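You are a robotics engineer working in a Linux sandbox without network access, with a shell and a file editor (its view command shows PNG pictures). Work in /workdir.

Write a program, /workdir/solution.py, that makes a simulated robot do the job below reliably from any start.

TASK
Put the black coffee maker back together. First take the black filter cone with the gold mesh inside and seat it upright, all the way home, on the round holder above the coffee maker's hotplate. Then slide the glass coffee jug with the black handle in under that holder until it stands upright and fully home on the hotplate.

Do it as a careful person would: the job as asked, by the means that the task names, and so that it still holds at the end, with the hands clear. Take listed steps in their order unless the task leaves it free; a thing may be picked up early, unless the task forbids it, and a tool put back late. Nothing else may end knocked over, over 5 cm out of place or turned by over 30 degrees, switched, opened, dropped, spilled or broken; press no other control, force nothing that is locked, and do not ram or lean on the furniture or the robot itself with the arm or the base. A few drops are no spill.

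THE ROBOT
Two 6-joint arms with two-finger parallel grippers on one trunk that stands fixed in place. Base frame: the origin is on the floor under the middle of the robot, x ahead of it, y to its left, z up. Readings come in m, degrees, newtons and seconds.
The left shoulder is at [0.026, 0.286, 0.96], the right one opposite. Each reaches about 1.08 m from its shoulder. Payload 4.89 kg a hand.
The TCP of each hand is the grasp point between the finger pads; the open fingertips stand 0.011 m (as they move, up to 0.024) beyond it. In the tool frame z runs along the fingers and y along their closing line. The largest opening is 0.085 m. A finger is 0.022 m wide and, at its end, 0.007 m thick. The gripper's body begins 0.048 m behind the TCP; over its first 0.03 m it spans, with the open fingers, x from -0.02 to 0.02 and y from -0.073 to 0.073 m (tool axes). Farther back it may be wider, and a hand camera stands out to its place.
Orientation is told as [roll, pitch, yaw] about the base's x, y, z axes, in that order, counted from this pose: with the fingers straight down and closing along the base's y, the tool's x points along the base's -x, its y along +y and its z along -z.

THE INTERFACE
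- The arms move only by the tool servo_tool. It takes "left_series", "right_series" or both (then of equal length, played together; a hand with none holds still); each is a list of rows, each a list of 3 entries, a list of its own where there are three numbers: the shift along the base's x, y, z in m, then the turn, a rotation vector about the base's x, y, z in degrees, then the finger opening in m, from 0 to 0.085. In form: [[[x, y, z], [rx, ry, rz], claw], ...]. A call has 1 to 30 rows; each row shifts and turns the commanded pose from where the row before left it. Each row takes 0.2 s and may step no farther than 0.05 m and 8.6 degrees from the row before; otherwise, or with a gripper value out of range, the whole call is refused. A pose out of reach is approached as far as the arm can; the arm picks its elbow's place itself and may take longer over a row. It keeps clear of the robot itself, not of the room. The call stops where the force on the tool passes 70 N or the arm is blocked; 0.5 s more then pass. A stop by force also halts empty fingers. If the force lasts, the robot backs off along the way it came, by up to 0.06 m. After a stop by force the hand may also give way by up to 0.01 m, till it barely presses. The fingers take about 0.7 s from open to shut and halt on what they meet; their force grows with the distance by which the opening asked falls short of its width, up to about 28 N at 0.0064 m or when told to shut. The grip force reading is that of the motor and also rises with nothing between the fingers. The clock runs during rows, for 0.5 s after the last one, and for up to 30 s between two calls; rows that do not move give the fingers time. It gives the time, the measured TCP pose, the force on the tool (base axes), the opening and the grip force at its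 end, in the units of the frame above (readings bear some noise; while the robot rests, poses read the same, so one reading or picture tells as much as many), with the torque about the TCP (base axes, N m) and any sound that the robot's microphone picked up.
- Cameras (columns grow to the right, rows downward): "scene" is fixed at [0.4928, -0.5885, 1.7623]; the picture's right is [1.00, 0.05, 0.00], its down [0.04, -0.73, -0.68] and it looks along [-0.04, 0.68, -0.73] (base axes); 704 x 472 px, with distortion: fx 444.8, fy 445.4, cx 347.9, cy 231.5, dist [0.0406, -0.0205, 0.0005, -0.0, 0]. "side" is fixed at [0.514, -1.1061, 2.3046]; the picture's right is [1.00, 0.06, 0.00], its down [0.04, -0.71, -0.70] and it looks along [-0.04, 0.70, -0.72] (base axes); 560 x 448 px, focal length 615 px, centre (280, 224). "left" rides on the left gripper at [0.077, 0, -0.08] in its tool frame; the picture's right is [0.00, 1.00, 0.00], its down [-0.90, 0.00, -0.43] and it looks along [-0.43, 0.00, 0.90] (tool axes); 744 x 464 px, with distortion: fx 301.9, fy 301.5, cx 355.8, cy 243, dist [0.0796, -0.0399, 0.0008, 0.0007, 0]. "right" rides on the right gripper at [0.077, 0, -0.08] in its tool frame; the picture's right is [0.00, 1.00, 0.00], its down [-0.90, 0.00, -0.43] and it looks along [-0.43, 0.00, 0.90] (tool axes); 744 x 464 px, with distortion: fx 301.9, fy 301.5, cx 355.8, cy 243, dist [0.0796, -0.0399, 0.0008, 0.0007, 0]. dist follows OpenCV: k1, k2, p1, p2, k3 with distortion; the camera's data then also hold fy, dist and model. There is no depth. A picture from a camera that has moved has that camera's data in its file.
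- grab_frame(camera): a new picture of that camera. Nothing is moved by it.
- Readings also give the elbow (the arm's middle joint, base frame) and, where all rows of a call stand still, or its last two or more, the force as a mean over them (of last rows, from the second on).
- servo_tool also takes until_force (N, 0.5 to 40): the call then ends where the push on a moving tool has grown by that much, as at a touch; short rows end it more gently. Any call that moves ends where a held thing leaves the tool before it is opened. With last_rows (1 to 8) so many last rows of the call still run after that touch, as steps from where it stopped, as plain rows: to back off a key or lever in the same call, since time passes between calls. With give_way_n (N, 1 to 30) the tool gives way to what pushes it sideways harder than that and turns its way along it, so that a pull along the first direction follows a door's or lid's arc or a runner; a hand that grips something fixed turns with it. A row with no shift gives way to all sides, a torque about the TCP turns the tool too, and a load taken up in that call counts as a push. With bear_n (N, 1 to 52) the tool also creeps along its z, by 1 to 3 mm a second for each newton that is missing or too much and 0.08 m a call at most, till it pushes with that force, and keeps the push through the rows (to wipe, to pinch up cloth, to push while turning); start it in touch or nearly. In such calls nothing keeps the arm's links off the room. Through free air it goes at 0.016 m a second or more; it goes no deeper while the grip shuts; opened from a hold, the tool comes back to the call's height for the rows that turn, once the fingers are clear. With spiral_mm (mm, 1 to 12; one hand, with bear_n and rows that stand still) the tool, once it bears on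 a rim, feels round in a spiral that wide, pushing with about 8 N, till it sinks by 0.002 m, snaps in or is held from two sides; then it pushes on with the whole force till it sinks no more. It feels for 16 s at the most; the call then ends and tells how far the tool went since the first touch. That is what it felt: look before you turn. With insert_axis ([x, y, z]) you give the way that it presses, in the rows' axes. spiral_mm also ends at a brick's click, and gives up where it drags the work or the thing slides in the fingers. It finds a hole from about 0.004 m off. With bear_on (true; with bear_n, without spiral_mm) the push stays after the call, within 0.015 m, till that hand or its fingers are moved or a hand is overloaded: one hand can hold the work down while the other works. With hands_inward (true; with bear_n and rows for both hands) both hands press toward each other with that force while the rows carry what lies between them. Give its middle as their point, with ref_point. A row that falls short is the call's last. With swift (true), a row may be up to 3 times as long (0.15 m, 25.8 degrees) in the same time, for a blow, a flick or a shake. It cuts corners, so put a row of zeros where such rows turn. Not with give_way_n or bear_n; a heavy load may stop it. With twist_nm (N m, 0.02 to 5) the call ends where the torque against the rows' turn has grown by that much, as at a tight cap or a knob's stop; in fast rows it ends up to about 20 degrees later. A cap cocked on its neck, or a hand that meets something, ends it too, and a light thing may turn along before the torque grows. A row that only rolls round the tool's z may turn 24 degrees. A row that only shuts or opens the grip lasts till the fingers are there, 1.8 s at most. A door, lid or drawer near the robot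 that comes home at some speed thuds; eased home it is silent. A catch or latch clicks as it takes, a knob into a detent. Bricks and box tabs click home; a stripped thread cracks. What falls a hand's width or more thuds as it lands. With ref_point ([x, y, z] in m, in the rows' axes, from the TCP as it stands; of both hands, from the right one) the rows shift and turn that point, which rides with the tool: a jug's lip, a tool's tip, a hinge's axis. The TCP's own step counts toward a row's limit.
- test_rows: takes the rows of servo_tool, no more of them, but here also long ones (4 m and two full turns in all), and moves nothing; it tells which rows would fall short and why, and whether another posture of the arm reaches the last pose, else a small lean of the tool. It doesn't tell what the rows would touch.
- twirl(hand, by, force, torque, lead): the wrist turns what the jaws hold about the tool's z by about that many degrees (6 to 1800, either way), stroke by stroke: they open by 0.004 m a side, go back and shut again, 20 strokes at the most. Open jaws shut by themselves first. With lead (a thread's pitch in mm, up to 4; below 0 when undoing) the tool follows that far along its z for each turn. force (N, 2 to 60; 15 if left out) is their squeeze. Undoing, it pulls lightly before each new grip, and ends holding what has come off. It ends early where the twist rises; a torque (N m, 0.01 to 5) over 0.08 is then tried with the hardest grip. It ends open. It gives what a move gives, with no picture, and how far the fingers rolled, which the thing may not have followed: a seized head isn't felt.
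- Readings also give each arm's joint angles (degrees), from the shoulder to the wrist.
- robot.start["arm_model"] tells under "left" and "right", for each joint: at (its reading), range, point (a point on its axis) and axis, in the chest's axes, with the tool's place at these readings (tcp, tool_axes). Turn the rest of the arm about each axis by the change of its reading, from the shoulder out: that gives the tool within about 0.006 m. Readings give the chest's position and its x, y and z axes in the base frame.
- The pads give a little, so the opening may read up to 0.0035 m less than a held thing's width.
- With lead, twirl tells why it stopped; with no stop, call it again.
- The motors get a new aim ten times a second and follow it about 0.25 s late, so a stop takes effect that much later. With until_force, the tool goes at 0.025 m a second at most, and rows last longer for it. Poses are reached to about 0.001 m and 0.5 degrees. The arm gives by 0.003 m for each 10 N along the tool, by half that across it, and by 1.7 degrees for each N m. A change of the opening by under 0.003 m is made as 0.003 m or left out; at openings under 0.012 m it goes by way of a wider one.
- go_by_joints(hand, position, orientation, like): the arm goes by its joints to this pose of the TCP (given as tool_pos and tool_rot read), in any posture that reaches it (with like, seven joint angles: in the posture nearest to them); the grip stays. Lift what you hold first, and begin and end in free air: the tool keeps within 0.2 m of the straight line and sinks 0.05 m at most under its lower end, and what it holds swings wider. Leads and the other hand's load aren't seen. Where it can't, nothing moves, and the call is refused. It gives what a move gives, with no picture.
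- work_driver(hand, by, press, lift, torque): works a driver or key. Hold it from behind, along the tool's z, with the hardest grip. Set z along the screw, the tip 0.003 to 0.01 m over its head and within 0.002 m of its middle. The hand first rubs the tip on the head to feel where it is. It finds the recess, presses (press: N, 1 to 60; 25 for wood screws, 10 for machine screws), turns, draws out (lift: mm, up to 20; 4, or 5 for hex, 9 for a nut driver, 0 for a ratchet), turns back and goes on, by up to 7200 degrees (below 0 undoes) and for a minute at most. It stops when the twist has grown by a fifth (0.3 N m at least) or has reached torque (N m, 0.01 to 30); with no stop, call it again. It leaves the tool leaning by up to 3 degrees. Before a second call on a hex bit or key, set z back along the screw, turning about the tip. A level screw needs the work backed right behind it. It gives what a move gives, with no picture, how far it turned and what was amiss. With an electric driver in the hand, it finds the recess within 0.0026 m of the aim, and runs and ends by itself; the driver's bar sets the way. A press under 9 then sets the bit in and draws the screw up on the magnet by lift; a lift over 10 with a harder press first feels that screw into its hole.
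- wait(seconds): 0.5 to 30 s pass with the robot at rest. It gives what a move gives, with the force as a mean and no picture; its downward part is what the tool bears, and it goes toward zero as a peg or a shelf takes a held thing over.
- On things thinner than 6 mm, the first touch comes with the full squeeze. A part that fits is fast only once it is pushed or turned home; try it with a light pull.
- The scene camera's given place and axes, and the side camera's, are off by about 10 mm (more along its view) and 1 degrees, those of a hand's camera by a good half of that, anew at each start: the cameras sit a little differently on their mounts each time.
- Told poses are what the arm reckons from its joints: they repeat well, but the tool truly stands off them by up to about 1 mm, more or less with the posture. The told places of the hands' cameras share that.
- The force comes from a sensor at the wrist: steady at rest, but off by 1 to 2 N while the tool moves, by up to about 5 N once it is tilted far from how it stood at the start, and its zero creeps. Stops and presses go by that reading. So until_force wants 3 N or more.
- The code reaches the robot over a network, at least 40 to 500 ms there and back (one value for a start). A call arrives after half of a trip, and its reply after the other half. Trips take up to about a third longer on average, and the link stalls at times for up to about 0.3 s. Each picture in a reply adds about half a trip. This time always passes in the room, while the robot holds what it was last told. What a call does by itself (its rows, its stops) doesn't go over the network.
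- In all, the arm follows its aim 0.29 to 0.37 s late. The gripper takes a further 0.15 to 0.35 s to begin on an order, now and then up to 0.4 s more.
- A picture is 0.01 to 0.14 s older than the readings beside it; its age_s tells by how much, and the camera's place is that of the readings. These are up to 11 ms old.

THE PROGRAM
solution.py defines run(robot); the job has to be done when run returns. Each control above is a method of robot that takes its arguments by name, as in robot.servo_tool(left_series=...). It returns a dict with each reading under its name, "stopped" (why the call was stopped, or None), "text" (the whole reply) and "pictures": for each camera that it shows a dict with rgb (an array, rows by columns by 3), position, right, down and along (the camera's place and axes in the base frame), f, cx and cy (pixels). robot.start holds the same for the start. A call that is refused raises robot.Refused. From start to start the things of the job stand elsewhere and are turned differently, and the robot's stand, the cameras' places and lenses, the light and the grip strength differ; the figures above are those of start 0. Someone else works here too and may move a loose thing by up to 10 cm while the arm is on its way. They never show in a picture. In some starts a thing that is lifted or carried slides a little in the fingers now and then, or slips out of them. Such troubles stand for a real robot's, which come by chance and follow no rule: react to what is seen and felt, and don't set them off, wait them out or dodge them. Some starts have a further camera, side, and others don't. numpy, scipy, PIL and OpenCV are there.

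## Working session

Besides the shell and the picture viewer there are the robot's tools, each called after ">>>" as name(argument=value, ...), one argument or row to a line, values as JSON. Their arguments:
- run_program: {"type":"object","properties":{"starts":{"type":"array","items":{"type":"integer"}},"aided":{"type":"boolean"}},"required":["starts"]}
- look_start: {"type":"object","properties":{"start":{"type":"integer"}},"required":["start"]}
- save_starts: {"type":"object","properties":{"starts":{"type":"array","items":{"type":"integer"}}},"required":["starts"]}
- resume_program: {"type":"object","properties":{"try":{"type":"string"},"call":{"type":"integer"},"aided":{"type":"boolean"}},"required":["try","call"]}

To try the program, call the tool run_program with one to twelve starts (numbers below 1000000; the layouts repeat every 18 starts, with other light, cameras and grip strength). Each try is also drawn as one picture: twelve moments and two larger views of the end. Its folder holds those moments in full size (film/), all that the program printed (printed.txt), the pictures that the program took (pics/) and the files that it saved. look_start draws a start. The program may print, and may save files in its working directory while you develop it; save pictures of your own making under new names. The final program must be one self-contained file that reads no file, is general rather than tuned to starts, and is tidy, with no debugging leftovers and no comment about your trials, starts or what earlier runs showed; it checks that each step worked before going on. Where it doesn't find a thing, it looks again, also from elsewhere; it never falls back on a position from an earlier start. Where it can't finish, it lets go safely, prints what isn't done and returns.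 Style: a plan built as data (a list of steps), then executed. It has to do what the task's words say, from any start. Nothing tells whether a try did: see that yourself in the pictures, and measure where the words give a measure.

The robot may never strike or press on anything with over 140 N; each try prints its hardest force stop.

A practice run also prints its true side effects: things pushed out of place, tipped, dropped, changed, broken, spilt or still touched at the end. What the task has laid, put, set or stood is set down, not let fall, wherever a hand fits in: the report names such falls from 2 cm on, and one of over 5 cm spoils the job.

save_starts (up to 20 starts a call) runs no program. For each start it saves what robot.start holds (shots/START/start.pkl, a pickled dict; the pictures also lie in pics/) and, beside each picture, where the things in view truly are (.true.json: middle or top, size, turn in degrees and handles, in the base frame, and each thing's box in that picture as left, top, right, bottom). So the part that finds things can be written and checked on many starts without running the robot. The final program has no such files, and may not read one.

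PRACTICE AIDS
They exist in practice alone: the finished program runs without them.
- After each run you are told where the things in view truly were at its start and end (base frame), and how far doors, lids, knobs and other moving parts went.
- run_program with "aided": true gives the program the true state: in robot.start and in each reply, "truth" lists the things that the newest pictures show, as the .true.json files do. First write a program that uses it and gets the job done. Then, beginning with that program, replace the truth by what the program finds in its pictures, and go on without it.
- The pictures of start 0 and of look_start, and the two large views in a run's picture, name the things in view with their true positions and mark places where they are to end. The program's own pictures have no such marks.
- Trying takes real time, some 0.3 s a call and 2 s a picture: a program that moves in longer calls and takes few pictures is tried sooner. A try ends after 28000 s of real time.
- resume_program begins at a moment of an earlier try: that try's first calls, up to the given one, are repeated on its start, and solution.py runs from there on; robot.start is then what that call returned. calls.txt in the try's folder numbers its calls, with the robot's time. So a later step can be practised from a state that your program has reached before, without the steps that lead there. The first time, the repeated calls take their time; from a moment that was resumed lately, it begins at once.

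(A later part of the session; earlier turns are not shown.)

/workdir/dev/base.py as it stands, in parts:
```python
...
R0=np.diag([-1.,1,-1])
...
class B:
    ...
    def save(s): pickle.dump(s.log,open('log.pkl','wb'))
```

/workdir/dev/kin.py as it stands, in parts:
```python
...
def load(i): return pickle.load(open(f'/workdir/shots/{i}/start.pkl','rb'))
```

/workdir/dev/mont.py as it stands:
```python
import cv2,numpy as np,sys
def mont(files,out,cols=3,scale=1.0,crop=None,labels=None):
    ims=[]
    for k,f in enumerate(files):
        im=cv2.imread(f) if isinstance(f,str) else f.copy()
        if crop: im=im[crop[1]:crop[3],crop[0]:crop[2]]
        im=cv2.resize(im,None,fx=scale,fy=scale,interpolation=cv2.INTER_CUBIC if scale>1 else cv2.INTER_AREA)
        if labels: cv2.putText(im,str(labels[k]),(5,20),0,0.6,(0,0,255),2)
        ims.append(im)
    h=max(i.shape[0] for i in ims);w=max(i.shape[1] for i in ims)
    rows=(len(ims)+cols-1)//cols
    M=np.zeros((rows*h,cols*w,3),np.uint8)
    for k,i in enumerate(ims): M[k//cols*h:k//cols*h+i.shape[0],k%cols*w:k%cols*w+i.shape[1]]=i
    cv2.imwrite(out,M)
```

```bash
cd /workdir; R=runs/002_start0; ls $R $R/pics; head -c 5000 $R/printed.txt; head -5 $R/calls.txt; cd dev; python3 -c "
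from mont import *
import glob
f=sorted(glob.glob('../$R/pics/*.png'));f=[x for x in f if '/000' not in x];print(f)
mont(f[:4],'m1.png',2,1.2);mont(f[4:10],'m2.png',2,1.1);mont(f[10:],'m3.png',2,1.1)"
```

```text
runs/002_start0:
calls.txt
film
film.png
log.pkl
pics
printed.txt
solution.py

runs/002_start0/pics:
000_left.json
000_left.png
000_right.json
000_right.png
000_scene.json
000_scene.png
000_side.json
000_side.png
002_left.json
002_left.png
004_left.json
004_left.png
007_left.json
007_left.png
009_left.json
009_left.png
013_right.json
013_right.png
016_right.json
016_right.png
018_right.json
018_right.png
020_right.json
020_right.png
023_right.json
023_right.png
025_right.json
025_right.png
028_right.json
028_right.png
030_right.json
030_right.png
033_right.json
033_right.png
035_right.json
035_right.png
[{'name': 'permanent mesh coffee filter', 'centre': [0.548, 0.152, 0.988], 'size': [0.164, 0.122, 0.096], 'yaw': -90.0, 'tilt': 0, 'foot_top_z': [0.94, 1.036]}, {'name': 'coffee maker filter seat', 'top': [0.548, 0.17, 1.098], 'size': [0.11, 0.11], 'yaw': -84.0}, {'name': 'coffee jug', 'centre': [0.567, -0.215, 0.962], 'size': [0.163, 0.11, 0.125], 'yaw': 104.0, 'tilt': 0, 'foot_top_z': [0.9, 1.025]}, {'name': 'coffee maker hotplate', 'top': [0.548, 0.17, 0.94], 'size': [0.12, 0.12], 'yaw': -84.0}, {'name': 'coffee maker water tank', 'centre': [0.531, 0.329, 1.133], 'size': [0.108, 0.103, 0.125], 'yaw': -84.0, 'tilt': 0, 'foot_top_z': [1.07, 1.195]}, {'name': 'microwave timer dial', 'centre': [0.633, -0.154, 1.529], 'handles': [[0.633, -0.154, 1.529]], 'moves': 'turns', 'axis': [1.0, 0.0, 0.0], 'pivot': [0.647, -0.154, 1.529], 'now': 0.0, 'shut_open': [0.0, 300.0]}, {'name': 'hood light button', 'centre': [0.566, -0.39, 1.476], 'handles': [[0.563, -0.39, 1.476]],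 'moves': 'slides', 'axis': [1.0, 0.0, 0.0], 'now': -0.0, 'shut_open': [0.0, 0.003]}, {'name': 'microwave door', 'centre': [0.661, 0.081, 1.576], 'handles': [[0.609, -0.069, 1.576]], 'moves': 'turns', 'axis': [0.0, 0.0, -1.0], 'pivot': [0.647, 0.258, 1.57], 'now': 0.0, 'shut_open': [0.0, 100.0]}, {'name': 'microwave power dial', 'centre': [0.633, -0.154, 1.634], 'handles': [[0.633, -0.154, 1.634]], 'moves': 'turns', 'axis': [1.0, 0.0, 0.0], 'pivot': [0.647, -0.154, 1.634], 'now': 180.0, 'shut_open': [0.0, 180.0]}]
left 2.0 [[0.2975, 0.2205, 1.1998], [0.1, -35.0, 0.1], [1.3, -0.5, 0.4], [0.09, 0.21, 0.06], 0.0852, 0.0, [26.9, -43.2, 0.0, 122.1, 110.8, 105.2, 22.7]] []
clock: 2.0
left_tool_pos: [0.2975, 0.2205, 1.1998]
left_tool_rot: [0.1, -35.0, 0.1]
left_force: [1.3, -0.5, 0.4]
left_moment: [0.09, 0.21, 0.06]
left_opening: 0.0852
left_gripper_force: 0.0
left_joint angles: [26.9, -43.2, 0.0, 122.1, 110.8, 105.2, 22.7]
left_elbow: [-0.203, 0.5449, 1.2699]
right_tool_pos: [0.3655, -0.1287, 1.2879]
right_tool_rot: [0.0, -0.1, 0.2]
right_force: [-0.1, -0.2, -0.3]
right_moment: [-0.02, -0.05, 0.0]
right_opening: 0.0852
right_gripper_force: 0.0
right_joint angles: [25.2, -8.4, 0.0, 76.0, 67.6, 90.1, 25.0]
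right_elbow: [0.001, -0.44, 1.38]
left joints allow a turn about the tool's z of: [190.0, -150.0]
chest position: [-0.0002, 0.0001, 0.96]
chest axes: [[1.0, 0.0, -0.0001], [0.0, 1.0, 0.0001], [0.0001, -0.0001, 1.0]]
dict_keys(['stopped', 'text', 'taken', 'truth', 'pictures']) taken
left 4.4 [[0.3479, 0.1696, 1.1008], [-0.3, -62.0, 0.2], [1.3, -0.9, 0.6], [0.11, 0.22, 0.14], 0.0852, 0.0, [42.5, -22.0, 0.0, 146.2, 178.5, 126.5, 23.3]] []
left 6.5 [[0.388, 0.1101, 1.0599], [-0.3, -62.0, 0.2], [1.3, -0.4, 0.8], [0.07, 0.25, 0.08], 0.0852, 0.0, [45.7, -3.0, 0.0, 140.8, 190.5, 129.1, 25.8]] []
left 9.2 [[0.3881, 0.1097, 1.25], [0.8, -62.0, -0.8], [1.4, -0.9, -0.2], [0.09, 0.12, 0.12], 0.0852, 0.2, [45.9, -19.6, 0.0, 120.8, 153.8, 129.5, 25.5]] []
left 12.4 [[0.2975, 0.32, 1.3497], [-0.1, 0.0, 0.0], [0.1, -0.5, -0.3], [0.08, 0.0, 0.01], 0.0852, 0.0, [-8.7, -25.6, 0.0, 76.2, 50.6, 89.9, -8.7]] []
right 16.0 [[0.4486, -0.0789, 1.2005], [-0.1, 0.3, -90.2], [-1.0, -0.8, -0.4], [0.09, -0.18, 0.02], 0.0852, 0.0, [26.1, 1.5, 0.0, 80.1, 81.6, 89.7, 116.3]] []
right 18.8 [[0.5484, -0.0304, 1.1501], [0.0, 44.6, -89.9], [-2.0, 0.9, -0.1], [-0.1, -0.24, -0.19], 0.0852, 0.0, [9.7, 4.8, 0.0, 96.5, 110.7, 46.2, 103.3]] []
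right 20.7 [[0.5475, 0.0198, 1.0999], [-0.1, 45.0, -89.9], [-1.3, 0.6, -0.8], [0.01, -0.17, -0.12], 0.0852, 0.1, [14.9, 10.1, 0.0, 99.6, 124.0, 46.8, 110.5]] []
right 22.6 [[0.5479, 0.0398, 1.0698], [0.3, 45.3, -90.0], [-1.4, 0.7, 0.2], [-0.11, -0.17, -0.15], 0.0852, 0.0, [16.9, 13.2, 0.0, 101.3, 131.3, 47.3, 113.7]] []
right 24.9 [[0.5479, 0.0405, 1.2004], [0.3, 45.2, -90.0], [-1.2, 0.6, -0.9], [0.02, -0.15, -0.13], 0.0852, 0.2, [17.0, 8.6, 0.0, 86.9, 112.3, 47.4, 113.7]] []
right 27.3 [[0.5484, 0.0397, 1.2196], [-0.3, 69.8, -89.9], [-2.1, 1.0, -1.2], [0.13, -0.13, -0.28], 0.0852, 0.0, [11.1, 8.6, 0.0, 99.5, 134.9, 22.8, 118.8]] []
right 30.3 [[0.5474, -0.1299, 1.1512], [0.1, 20.2, -89.9], [-0.9, 1.0, -0.7], [-0.12, -0.13, -0.03], 0.0852, 0.0, [8.3, 2.7, 0.0, 89.0, 94.9, 70.1, 98.8]] []
right 34.3 [[0.4981, -0.1294, 1.1191], [-0.1, -0.2, -0.1], [-0.6, 0.6, -0.4], [-0.08, -0.13, 0.01], 0.0852, 0.0, [18.9, 2.3, 0.0, 91.2, 93.6, 90.1, 19.0]] []
right 37.2 [[0.4282, -0.2101, 1.0801], [0.3, -54.9, 0.0], [0.0, 0.0, 0.2], [0.0, 0.04, 0.02], 0.0852, 0.2, [20.9, -21.1, 0.0, 144.7, 176.8, 106.6, 12.3]] []
right 40.0 [[0.3281, -0.0797, 1.2495], [-0.2, -70.1, -0.1], [-0.2, -1.6, -1.0], [0.13, -0.15, 0.23], 0.0852, 0.1, [60.3, -16.0, 0.0, 123.4, 161.0, 144.9, 31.0]] []
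1 2.0 s servo_tool
2 2.3 s grab_frame
3 4.4 s servo_tool
4 4.7 s grab_frame
5 6.5 s servo_tool
['../runs/002_start0/pics/002_left.png', '../runs/002_start0/pics/004_left.png', '../runs/002_start0/pics/007_left.png', '../runs/002_start0/pics/009_left.png', '../runs/002_start0/pics/013_right.png', '../runs/002_start0/pics/016_right.png', '../runs/002_start0/pics/018_right.png', '../runs/002_start0/pics/020_right.png', '../runs/002_start0/pics/023_right.png', '../runs/002_start0/pics/025_right.png', '../runs/002_start0/pics/028_right.png', '../runs/002_start0/pics/030_right.png', '../runs/002_start0/pics/033_right.png', '../runs/002_start0/pics/035_right.png']
```

View /workdir/dev/m1.png

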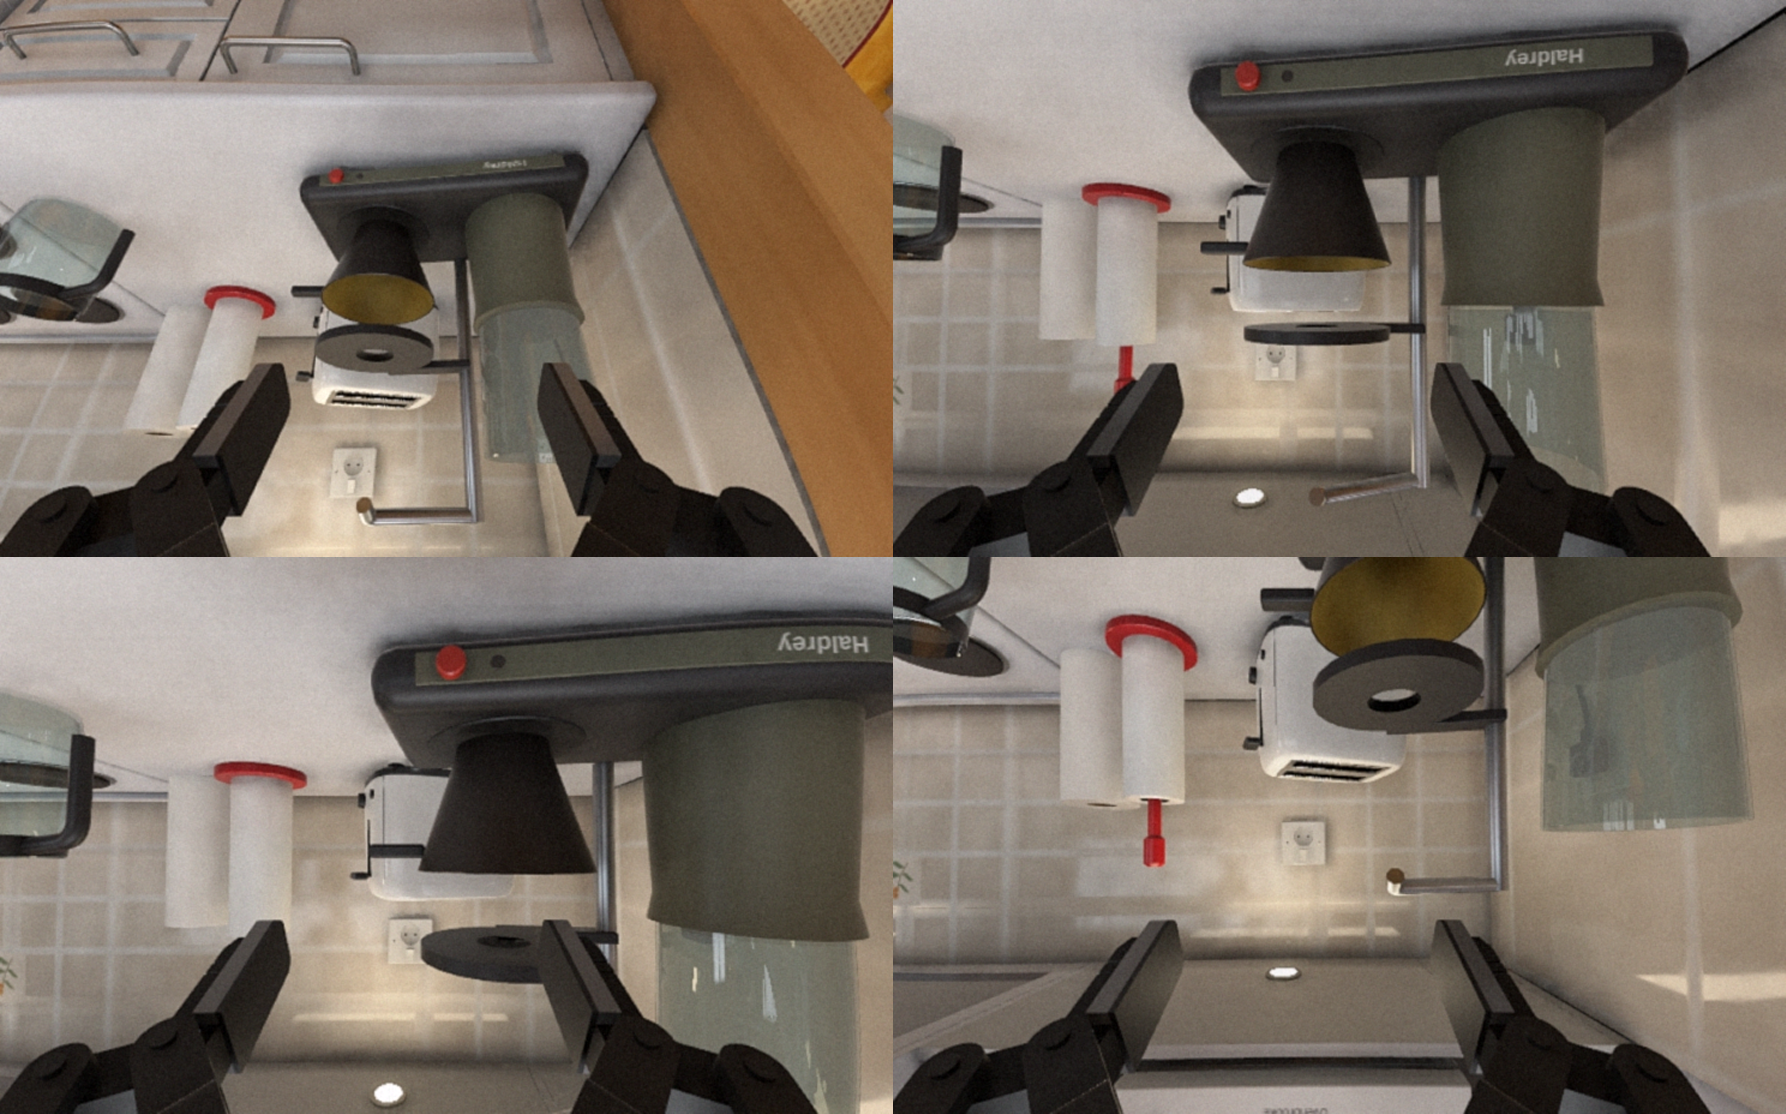

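View /workdir/dev/m2.png

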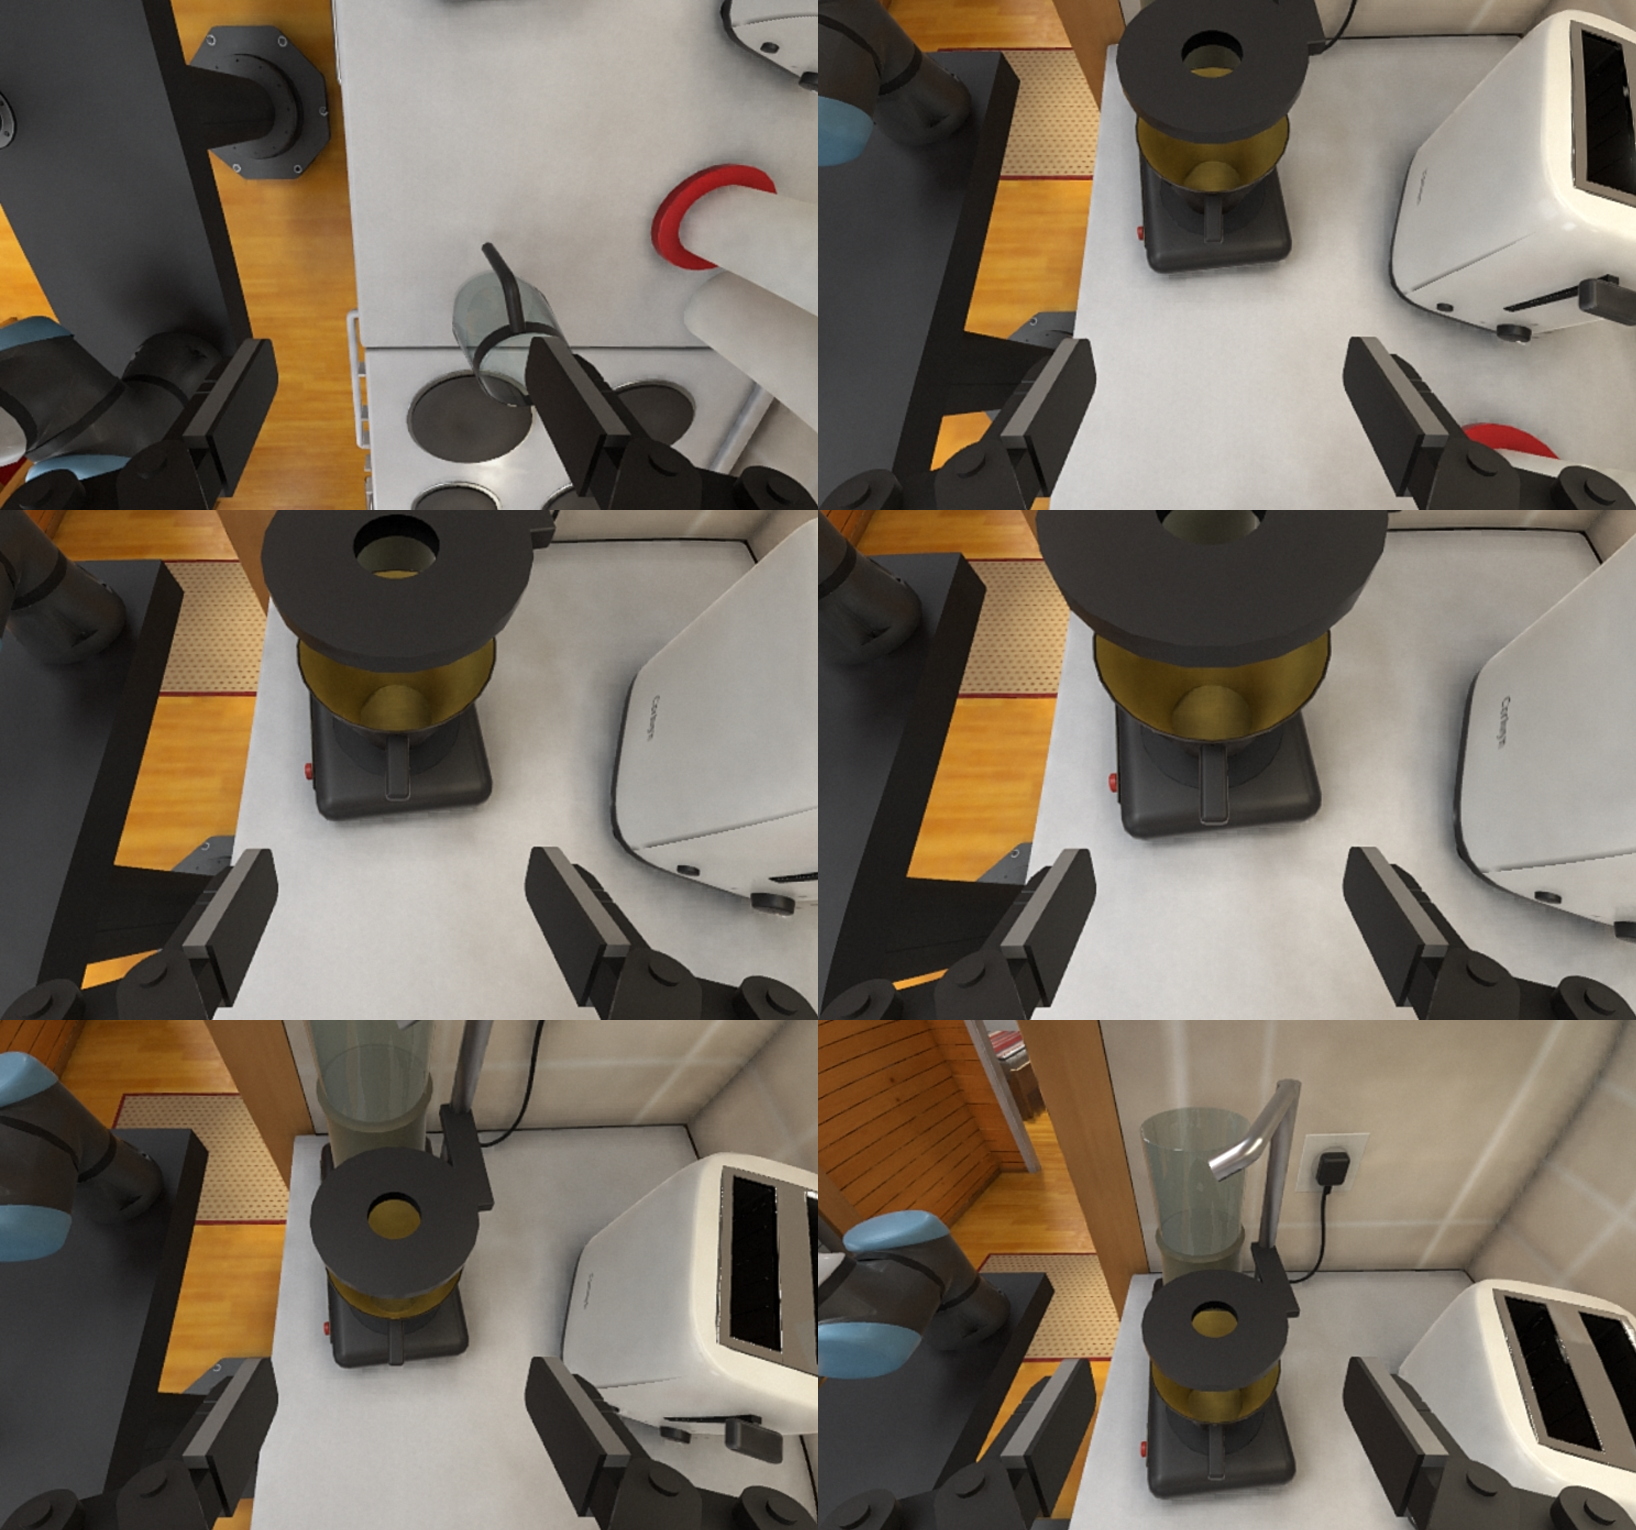

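View /workdir/dev/m3.png

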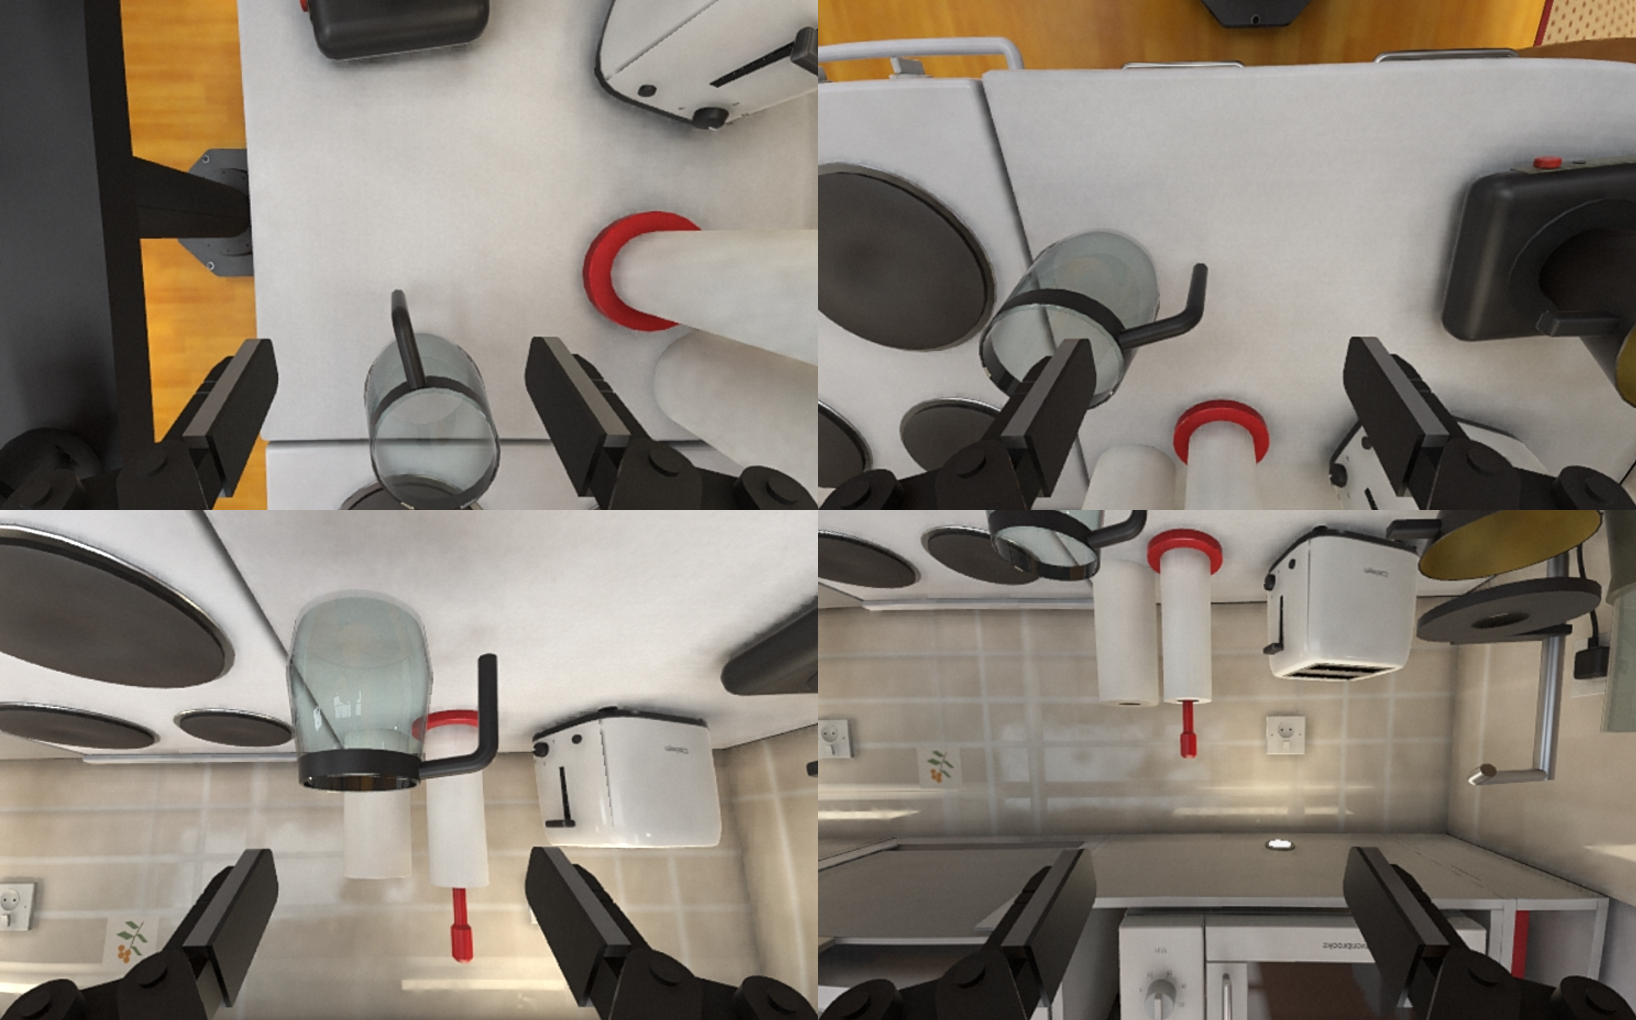

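```bash
cd /workdir/dev; cat > cam.py <<'E'
import numpy as np,cv2,json,pickle
from scipy.spatial.transform import Rotation as Rot
from scipy.optimize import least_squares
from scipy.ndimage import map_coordinates
MOUNT_P=np.array([0.077,0,-0.08])
class V:
    def __init__(s,p):
        s.rgb=p['rgb'];s.p0=np.array(p['position'],float)
        U,_,Vt=np.linalg.svd(np.c_[p['right'],p['down'],p['along']]);s.R0=U@Vt
        s.f=np.array([p['f'],p.get('fy',p['f'])]);s.c=np.array([p['cx'],p['cy']]);s.k=np.array(p.get('dist',[0]*5),float)
        s.set(np.zeros(6))
    def set(s,d):
        s.p=s.p0+s.R0@d[:3];s.R=s.R0@Rot.from_rotvec(d[3:]).as_matrix()
    def proj(s,P):
        q=(np.atleast_2d(P)-s.p)@s.R;x=q[:,0]/q[:,2];y=q[:,1]/q[:,2];r=x*x+y*y;k=s.k
        g=1+k[0]*r+k[1]*r*r+k[4]*r**3
        return np.c_[x*g+2*k[2]*x*y+k[3]*(r+2*x*x),y*g+k[2]*(r+2*y*y)+2*k[3]*x*y]*s.f+s.c
    def ray(s,uv):
        K=np.array([[s.f[0],0,s.c[0]],[0,s.f[1],s.c[1]],[0,0,1]])
        n=cv2.undistortPoints(np.array(uv,float).reshape(-1,1,2),K,s.k).reshape(-1,2)
        d=np.c_[n,np.ones(len(n))]@s.R.T;return d/np.linalg.norm(d,axis=1)[:,None]
    def onz(s,uv,z):
        d=s.ray(uv);return s.p+d*((z-s.p[2])/d[:,2])[:,None]
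def loadv(f):
    p=json.load(open(f[:-4]+'.json'));p['rgb']=cv2.imread(f)[:,:,::-1].copy();return V(p)
def tri(vs,uvs):
    A=np.zeros((3,3));b=np.zeros(3)
    for v,uv in zip(vs,uvs):
        d=v.ray([uv])[0];M=np.eye(3)-np.outer(d,d);A+=M;b+=M@v.p
    return np.linalg.solve(A,b)
def zoom(v,box,z,curves=(),gamma=0.6,grid=0):
    im=(255*(v.rgb[box[1]:box[3],box[0]:box[2],::-1]/255.)**gamma).astype(np.uint8)
    im=cv2.resize(im,None,fx=z,fy=z,interpolation=cv2.INTER_CUBIC)
    for c in curves:
        for u in (v.proj(c)-box[:2]+.5)*z-.5:
            if np.abs(u).max()<1e4: cv2.circle(im,(int(round(u[0])),int(round(u[1]))),1,(0,0,255),-1)
    if grid:
        for x in range(-(-box[0]//grid)*grid,box[2],grid):
            X=int((x-box[0]+.5)*z);cv2.line(im,(X,0),(X,8),(255,0,0));cv2.putText(im,str(x),(X-10,20),0,.4,(255,0,0))
        for y in range(-(-box[1]//grid)*grid,box[3],grid):
            Y=int((y-box[1]+.5)*z);cv2.line(im,(0,Y),(8,Y),(255,0,0));cv2.putText(im,str(y),(10,Y+4),0,.4,(255,0,0))
    return im
def circ(c,r,n=60):
    a=np.linspace(0,2*np.pi,n,endpoint=False);return np.array(c)+r*np.c_[np.cos(a),np.sin(a),0*a]
def seg(a,b,n=12): return np.linspace(a,b,n)
E
cat > ba.py <<'E'
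from cam import *
import glob,sys,itertools
np.set_printoptions(precision=4,suppress=True,linewidth=200)
def ba(vs):
    sift=cv2.SIFT_create(contrastThreshold=0.015);F=[]
    for v in vs:
        g=cv2.cvtColor(v.rgb,cv2.COLOR_RGB2GRAY);g=cv2.resize(g,None,fx=2,fy=2,interpolation=cv2.INTER_CUBIC)
        k,d=sift.detectAndCompute(g,None);p=(np.array([x.pt for x in k])-0.25+.5)/2-.5
        F.append((p,d))
    M=[]
    for i,j in itertools.combinations(range(len(vs)),2):
        m=cv2.BFMatcher().knnMatch(F[i][1],F[j][1],k=2);m=[a for a,b in m if a.distance<.75*b.distance]
        a=F[i][0][[x.queryIdx for x in m]];b=F[j][0][[x.trainIdx for x in m]]
        k=np.linalg.norm(a-b,axis=1)>4
        if k.sum()>3:
            vs[i].set(np.zeros(6));vs[j].set(np.zeros(6))
            M.append((i,j,vs[i].ray(a[k])@vs[i].R,vs[j].ray(b[k])@vs[j].R))
    def res(d):
        for v in vs:v.set(d)
        o=[]
        for i,j,a,b in M:
            a=a@vs[i].R.T;b=b@vs[j].R.T;t=vs[j].p-vs[i].p
            na=np.cross(t,a);nb=np.cross(t,b)
            o.append(300*(na*b).sum(1)/np.sqrt((na**2).sum(1)+(nb**2).sum(1)))
        return np.r_[np.concatenate(o),d[:3]/.01,d[3:]/.02]
    d=np.zeros(6)
    for s in (4,2,1,.5): r=least_squares(res,d,loss='cauchy',f_scale=s,x_scale=.01);d=r.x
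    e=res(d);print(len(e),(abs(e)<1).sum(),np.median(abs(e)),d[:3]*1000,np.degrees(d[3:]),np.sqrt(np.diag(np.linalg.inv(r.jac.T@r.jac)))*[1e3,1e3,1e3,57,57,57])
    return d
if __name__=='__main__':
    for h in('left','right'):
        vs=[loadv(f) for f in sorted(glob.glob(f'{sys.argv[1]}/pics/*_{h}.png'))]
        d=ba(vs);np.save(f'd_{h}.npy',d)
E
python3 ba.py ../runs/002_start0
cat > t1.py <<'E'
from cam import *
from mont import mont
P='../runs/002_start0/pics/'
def L(n):
    v=loadv(P+n+'.png');v.set(np.load('d_'+n[4:]+'.npy'));return v
H=np.array([.548,.17,0])
cur=[circ(H+[0,0,1.098],.055),circ(H+[0,0,1.088],.055),circ(H+[0,0,1.098],.018,30),circ(H+[0,0,1.036],.061),circ(H+[0,0,.94],.034,30),circ(H+[0,0,.94],.06,30)]
mont([zoom(L('004_left'),(230,80,470,310),3.4,cur,grid=20),zoom(L('007_left'),(290,110,530,370),3.2,cur,grid=20),zoom(L('018_right'),(230,0,510,290),2.9,cur,grid=20),zoom(L('023_right'),(260,100,460,330),3.6,cur,grid=20)],'m1.png',2)
E
python3 t1.py
```

```text
849 199 39.62782558432496 [ 0.1002 13.8513 -6.6292] [-0.8288  0.2543  0.2912] [10.0012  1.9693  2.1631  0.2562  0.3579  0.1937]
4697 772 39.83071690911861 [-1.8451 -0.0772  1.1615] [ 0.0171 -0.4681  0.628 ] [0.6944 0.6139 0.6245 0.0807 0.0723 0.0508]
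```

View /workdir/dev/m1.png

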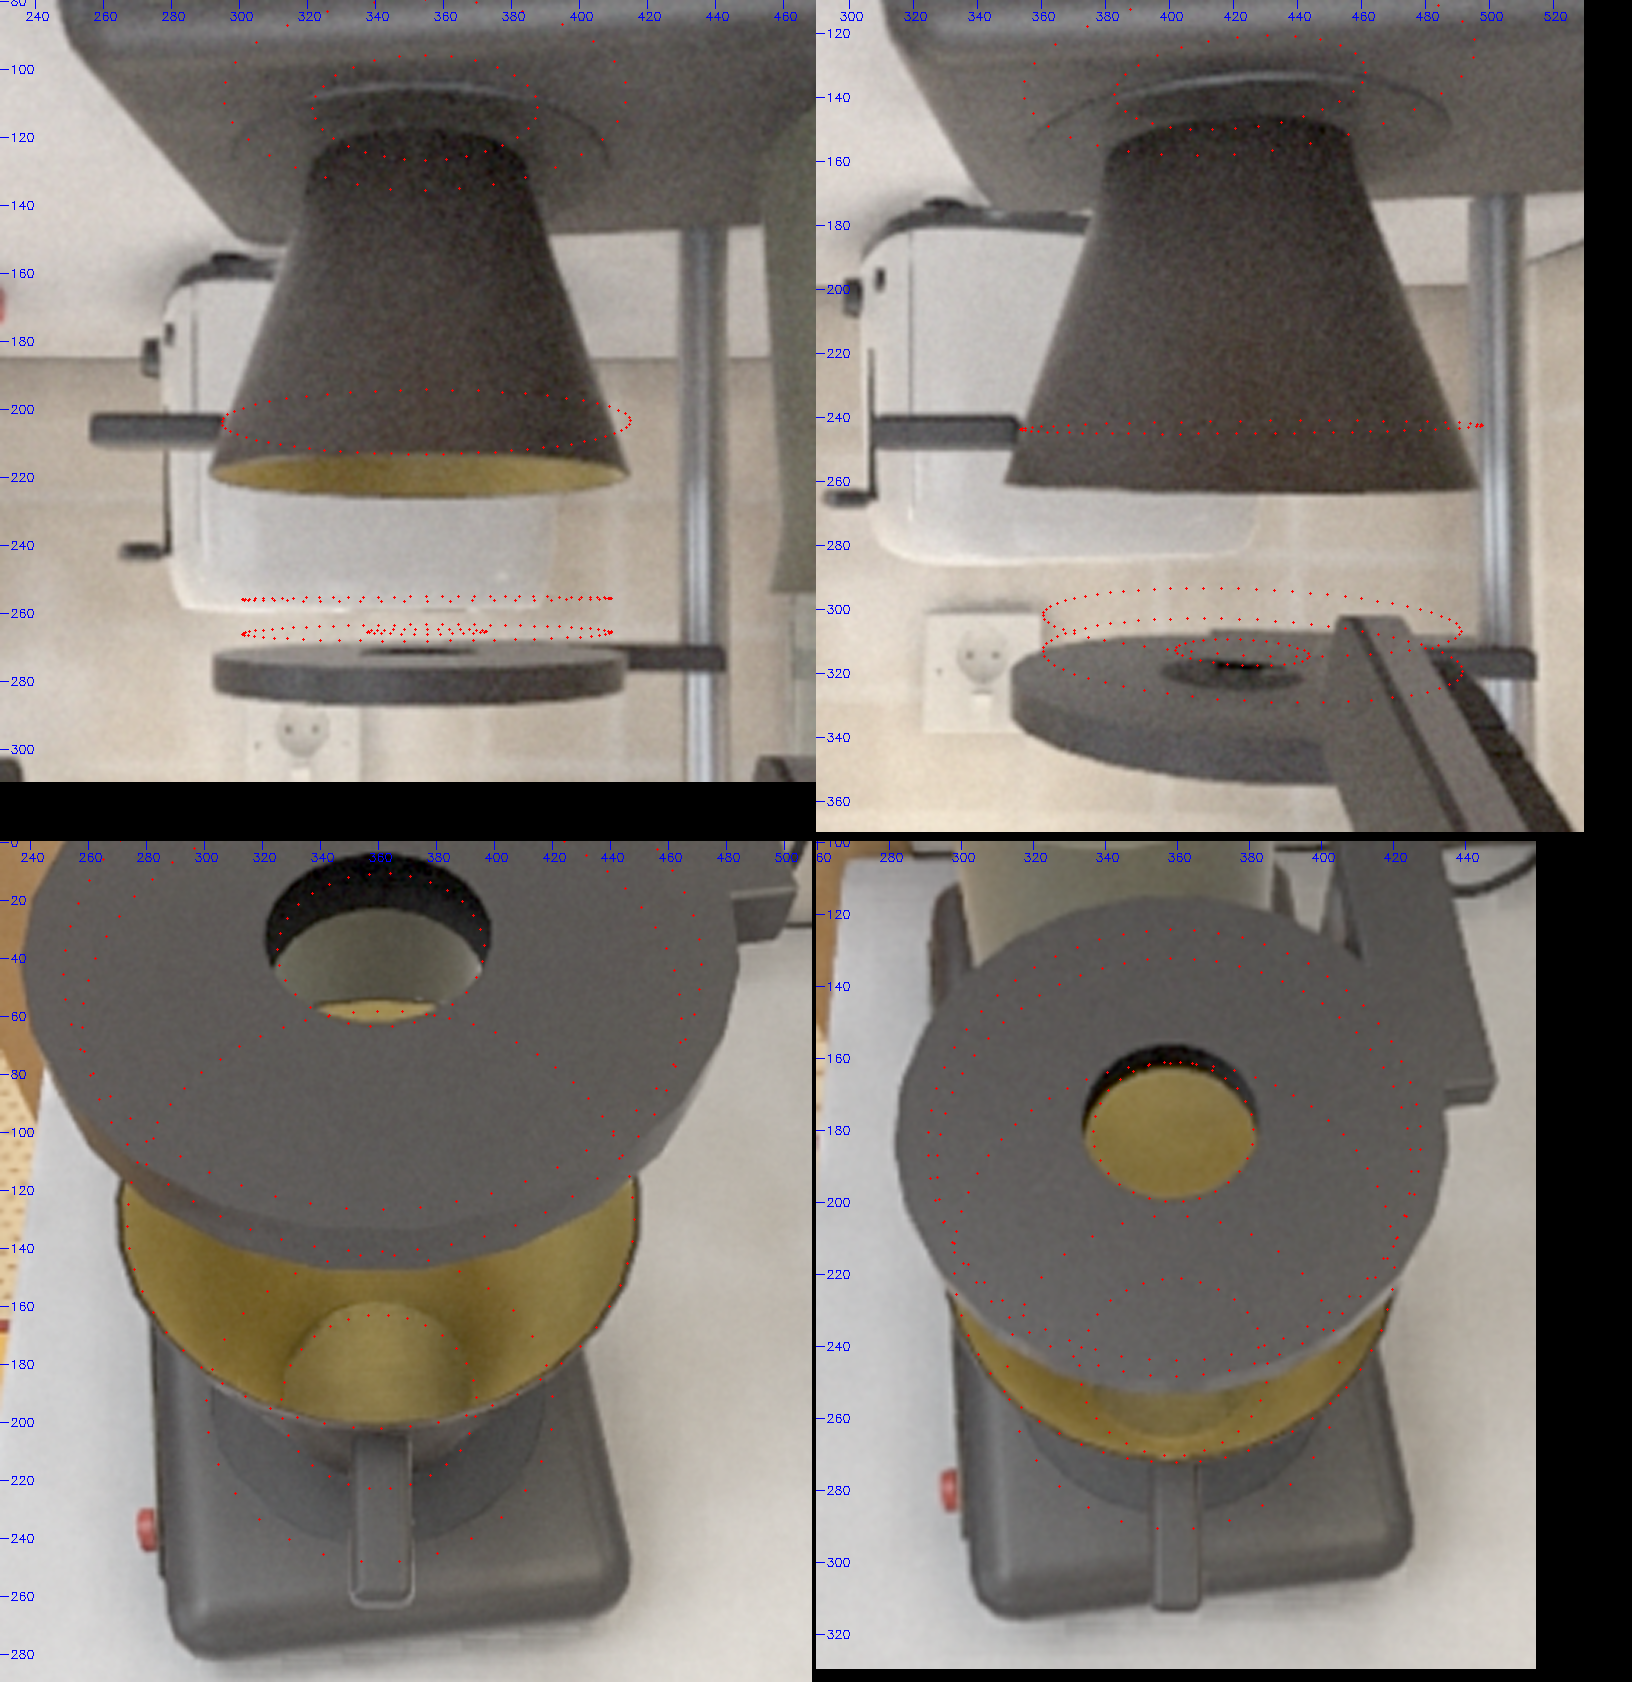

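```bash
cd /workdir/dev; cat > t2.py <<'E'
exec(open('t1.py').read().split('H=')[0])
a=np.radians(104);u=np.array([np.cos(a),np.sin(a),0]);w=np.array([-u[1],u[0],0]);Z=np.array([0,0,1.])
J=np.array([.567,-.215,.9])-.0265*u
cur=[circ(J+.125*Z,.046),circ(J+.108*Z,.046),circ(J,.05,30),circ(J+.04*Z,.055,30),seg(J+.046*u+.115*Z,J+.1*u+.115*Z),seg(J+.1*u+.03*Z,J+.1*u+.115*Z)]
mont([zoom(L('033_right'),(250,60,470,270),3.6,cur,grid=20),zoom(L('030_right'),(135,190,370,390),3.4,cur,grid=20),zoom(L('028_right'),(310,250,480,464),3.4,cur,grid=20),zoom(L('013_right'),(390,200,540,390),3.8,cur,grid=20)],'m1.png',2)
v=L('028_right');print('counter edge',v.onz([(217,5),(238,390)],.9),'towel base',v.onz([(531,245),(590,192),(590,300)],.915),'roll2',v.onz([(595,350)],.9),'toaster',v.onz([(543,70),(560,90),(640,115),(555,5)],.9),'base',v.onz([(295,53),(440,38)],.92),'stove seam',v.onz([(260,400)],.9))
v=L('023_right');print('base',v.onz([(304,312),(425,298),(291,120)],.92),'wall',v.onz([(270,103),(622,96)],.9),'toaster',v.onz([(512,300),(530,225)],.9))
print('tip',tri([L('018_right'),L('023_right'),L('035_right')],[(362,260),(360,312),(521,20)]))
print('spout',tri([L('025_right'),L('035_right')],[(358,140),(592,245)]))
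print('towel top',tri([L('033_right'),L('035_right')],[(421,410),(337,225)]))
E
python3 t2.py; cat ../shots/*/pics/*.true.json | grep -o '"name": "[^"]*"' | sort | uniq -c
```

```text
counter edge [[ 0.39927701  0.13799183  0.9       ]
 [ 0.40084275 -0.29262654  0.9       ]] towel base [[ 0.73549666 -0.11943662  0.915     ]
 [ 0.7935125  -0.06315286  0.915     ]
 [ 0.80023164 -0.18068086  0.915     ]] roll2 [[ 0.81992636 -0.2441219   0.9       ]] toaster [[0.74634457 0.06796937 0.9       ]
 [0.7655029  0.04706992 0.9       ]
 [0.85178065 0.01940581 0.9       ]
 [0.75514709 0.13249824 0.9       ]] base [[0.48377407 0.08063353 0.92      ]
 [0.63095755 0.09239558 0.92      ]] stove seam [[ 0.42669101 -0.30557698  0.9       ]]
base [[0.47761073 0.0877962  0.92      ]
 [0.63197197 0.10390924 0.92      ]
 [0.44276608 0.38973765 0.92      ]] wall [[0.39983928 0.44330695 0.9       ]
 [0.98759366 0.44161979 0.9       ]] toaster [[0.74977767 0.10442937 0.9       ]
 [0.79466342 0.21172099 0.9       ]]
tip [0.54782794 0.07480666 1.0231952 ]
spout [0.5461874  0.15532323 1.238811  ]
towel top [ 0.7978882  -0.12169537  1.2258822 ]
     67 "name": "coffee jug"
     67 "name": "coffee maker filter seat"
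     27 "name": "coffee maker hotplate"
     15 "name": "coffee maker plug"
     44 "name": "coffee maker switch"
     67 "name": "coffee maker water tank"
     45 "name": "coffee maker"
     52 "name": "hood light button"
     31 "name": "microwave door"
     19 "name": "microwave power dial"
     67 "name": "microwave timer dial"
     67 "name": "permanent mesh coffee filter"
```

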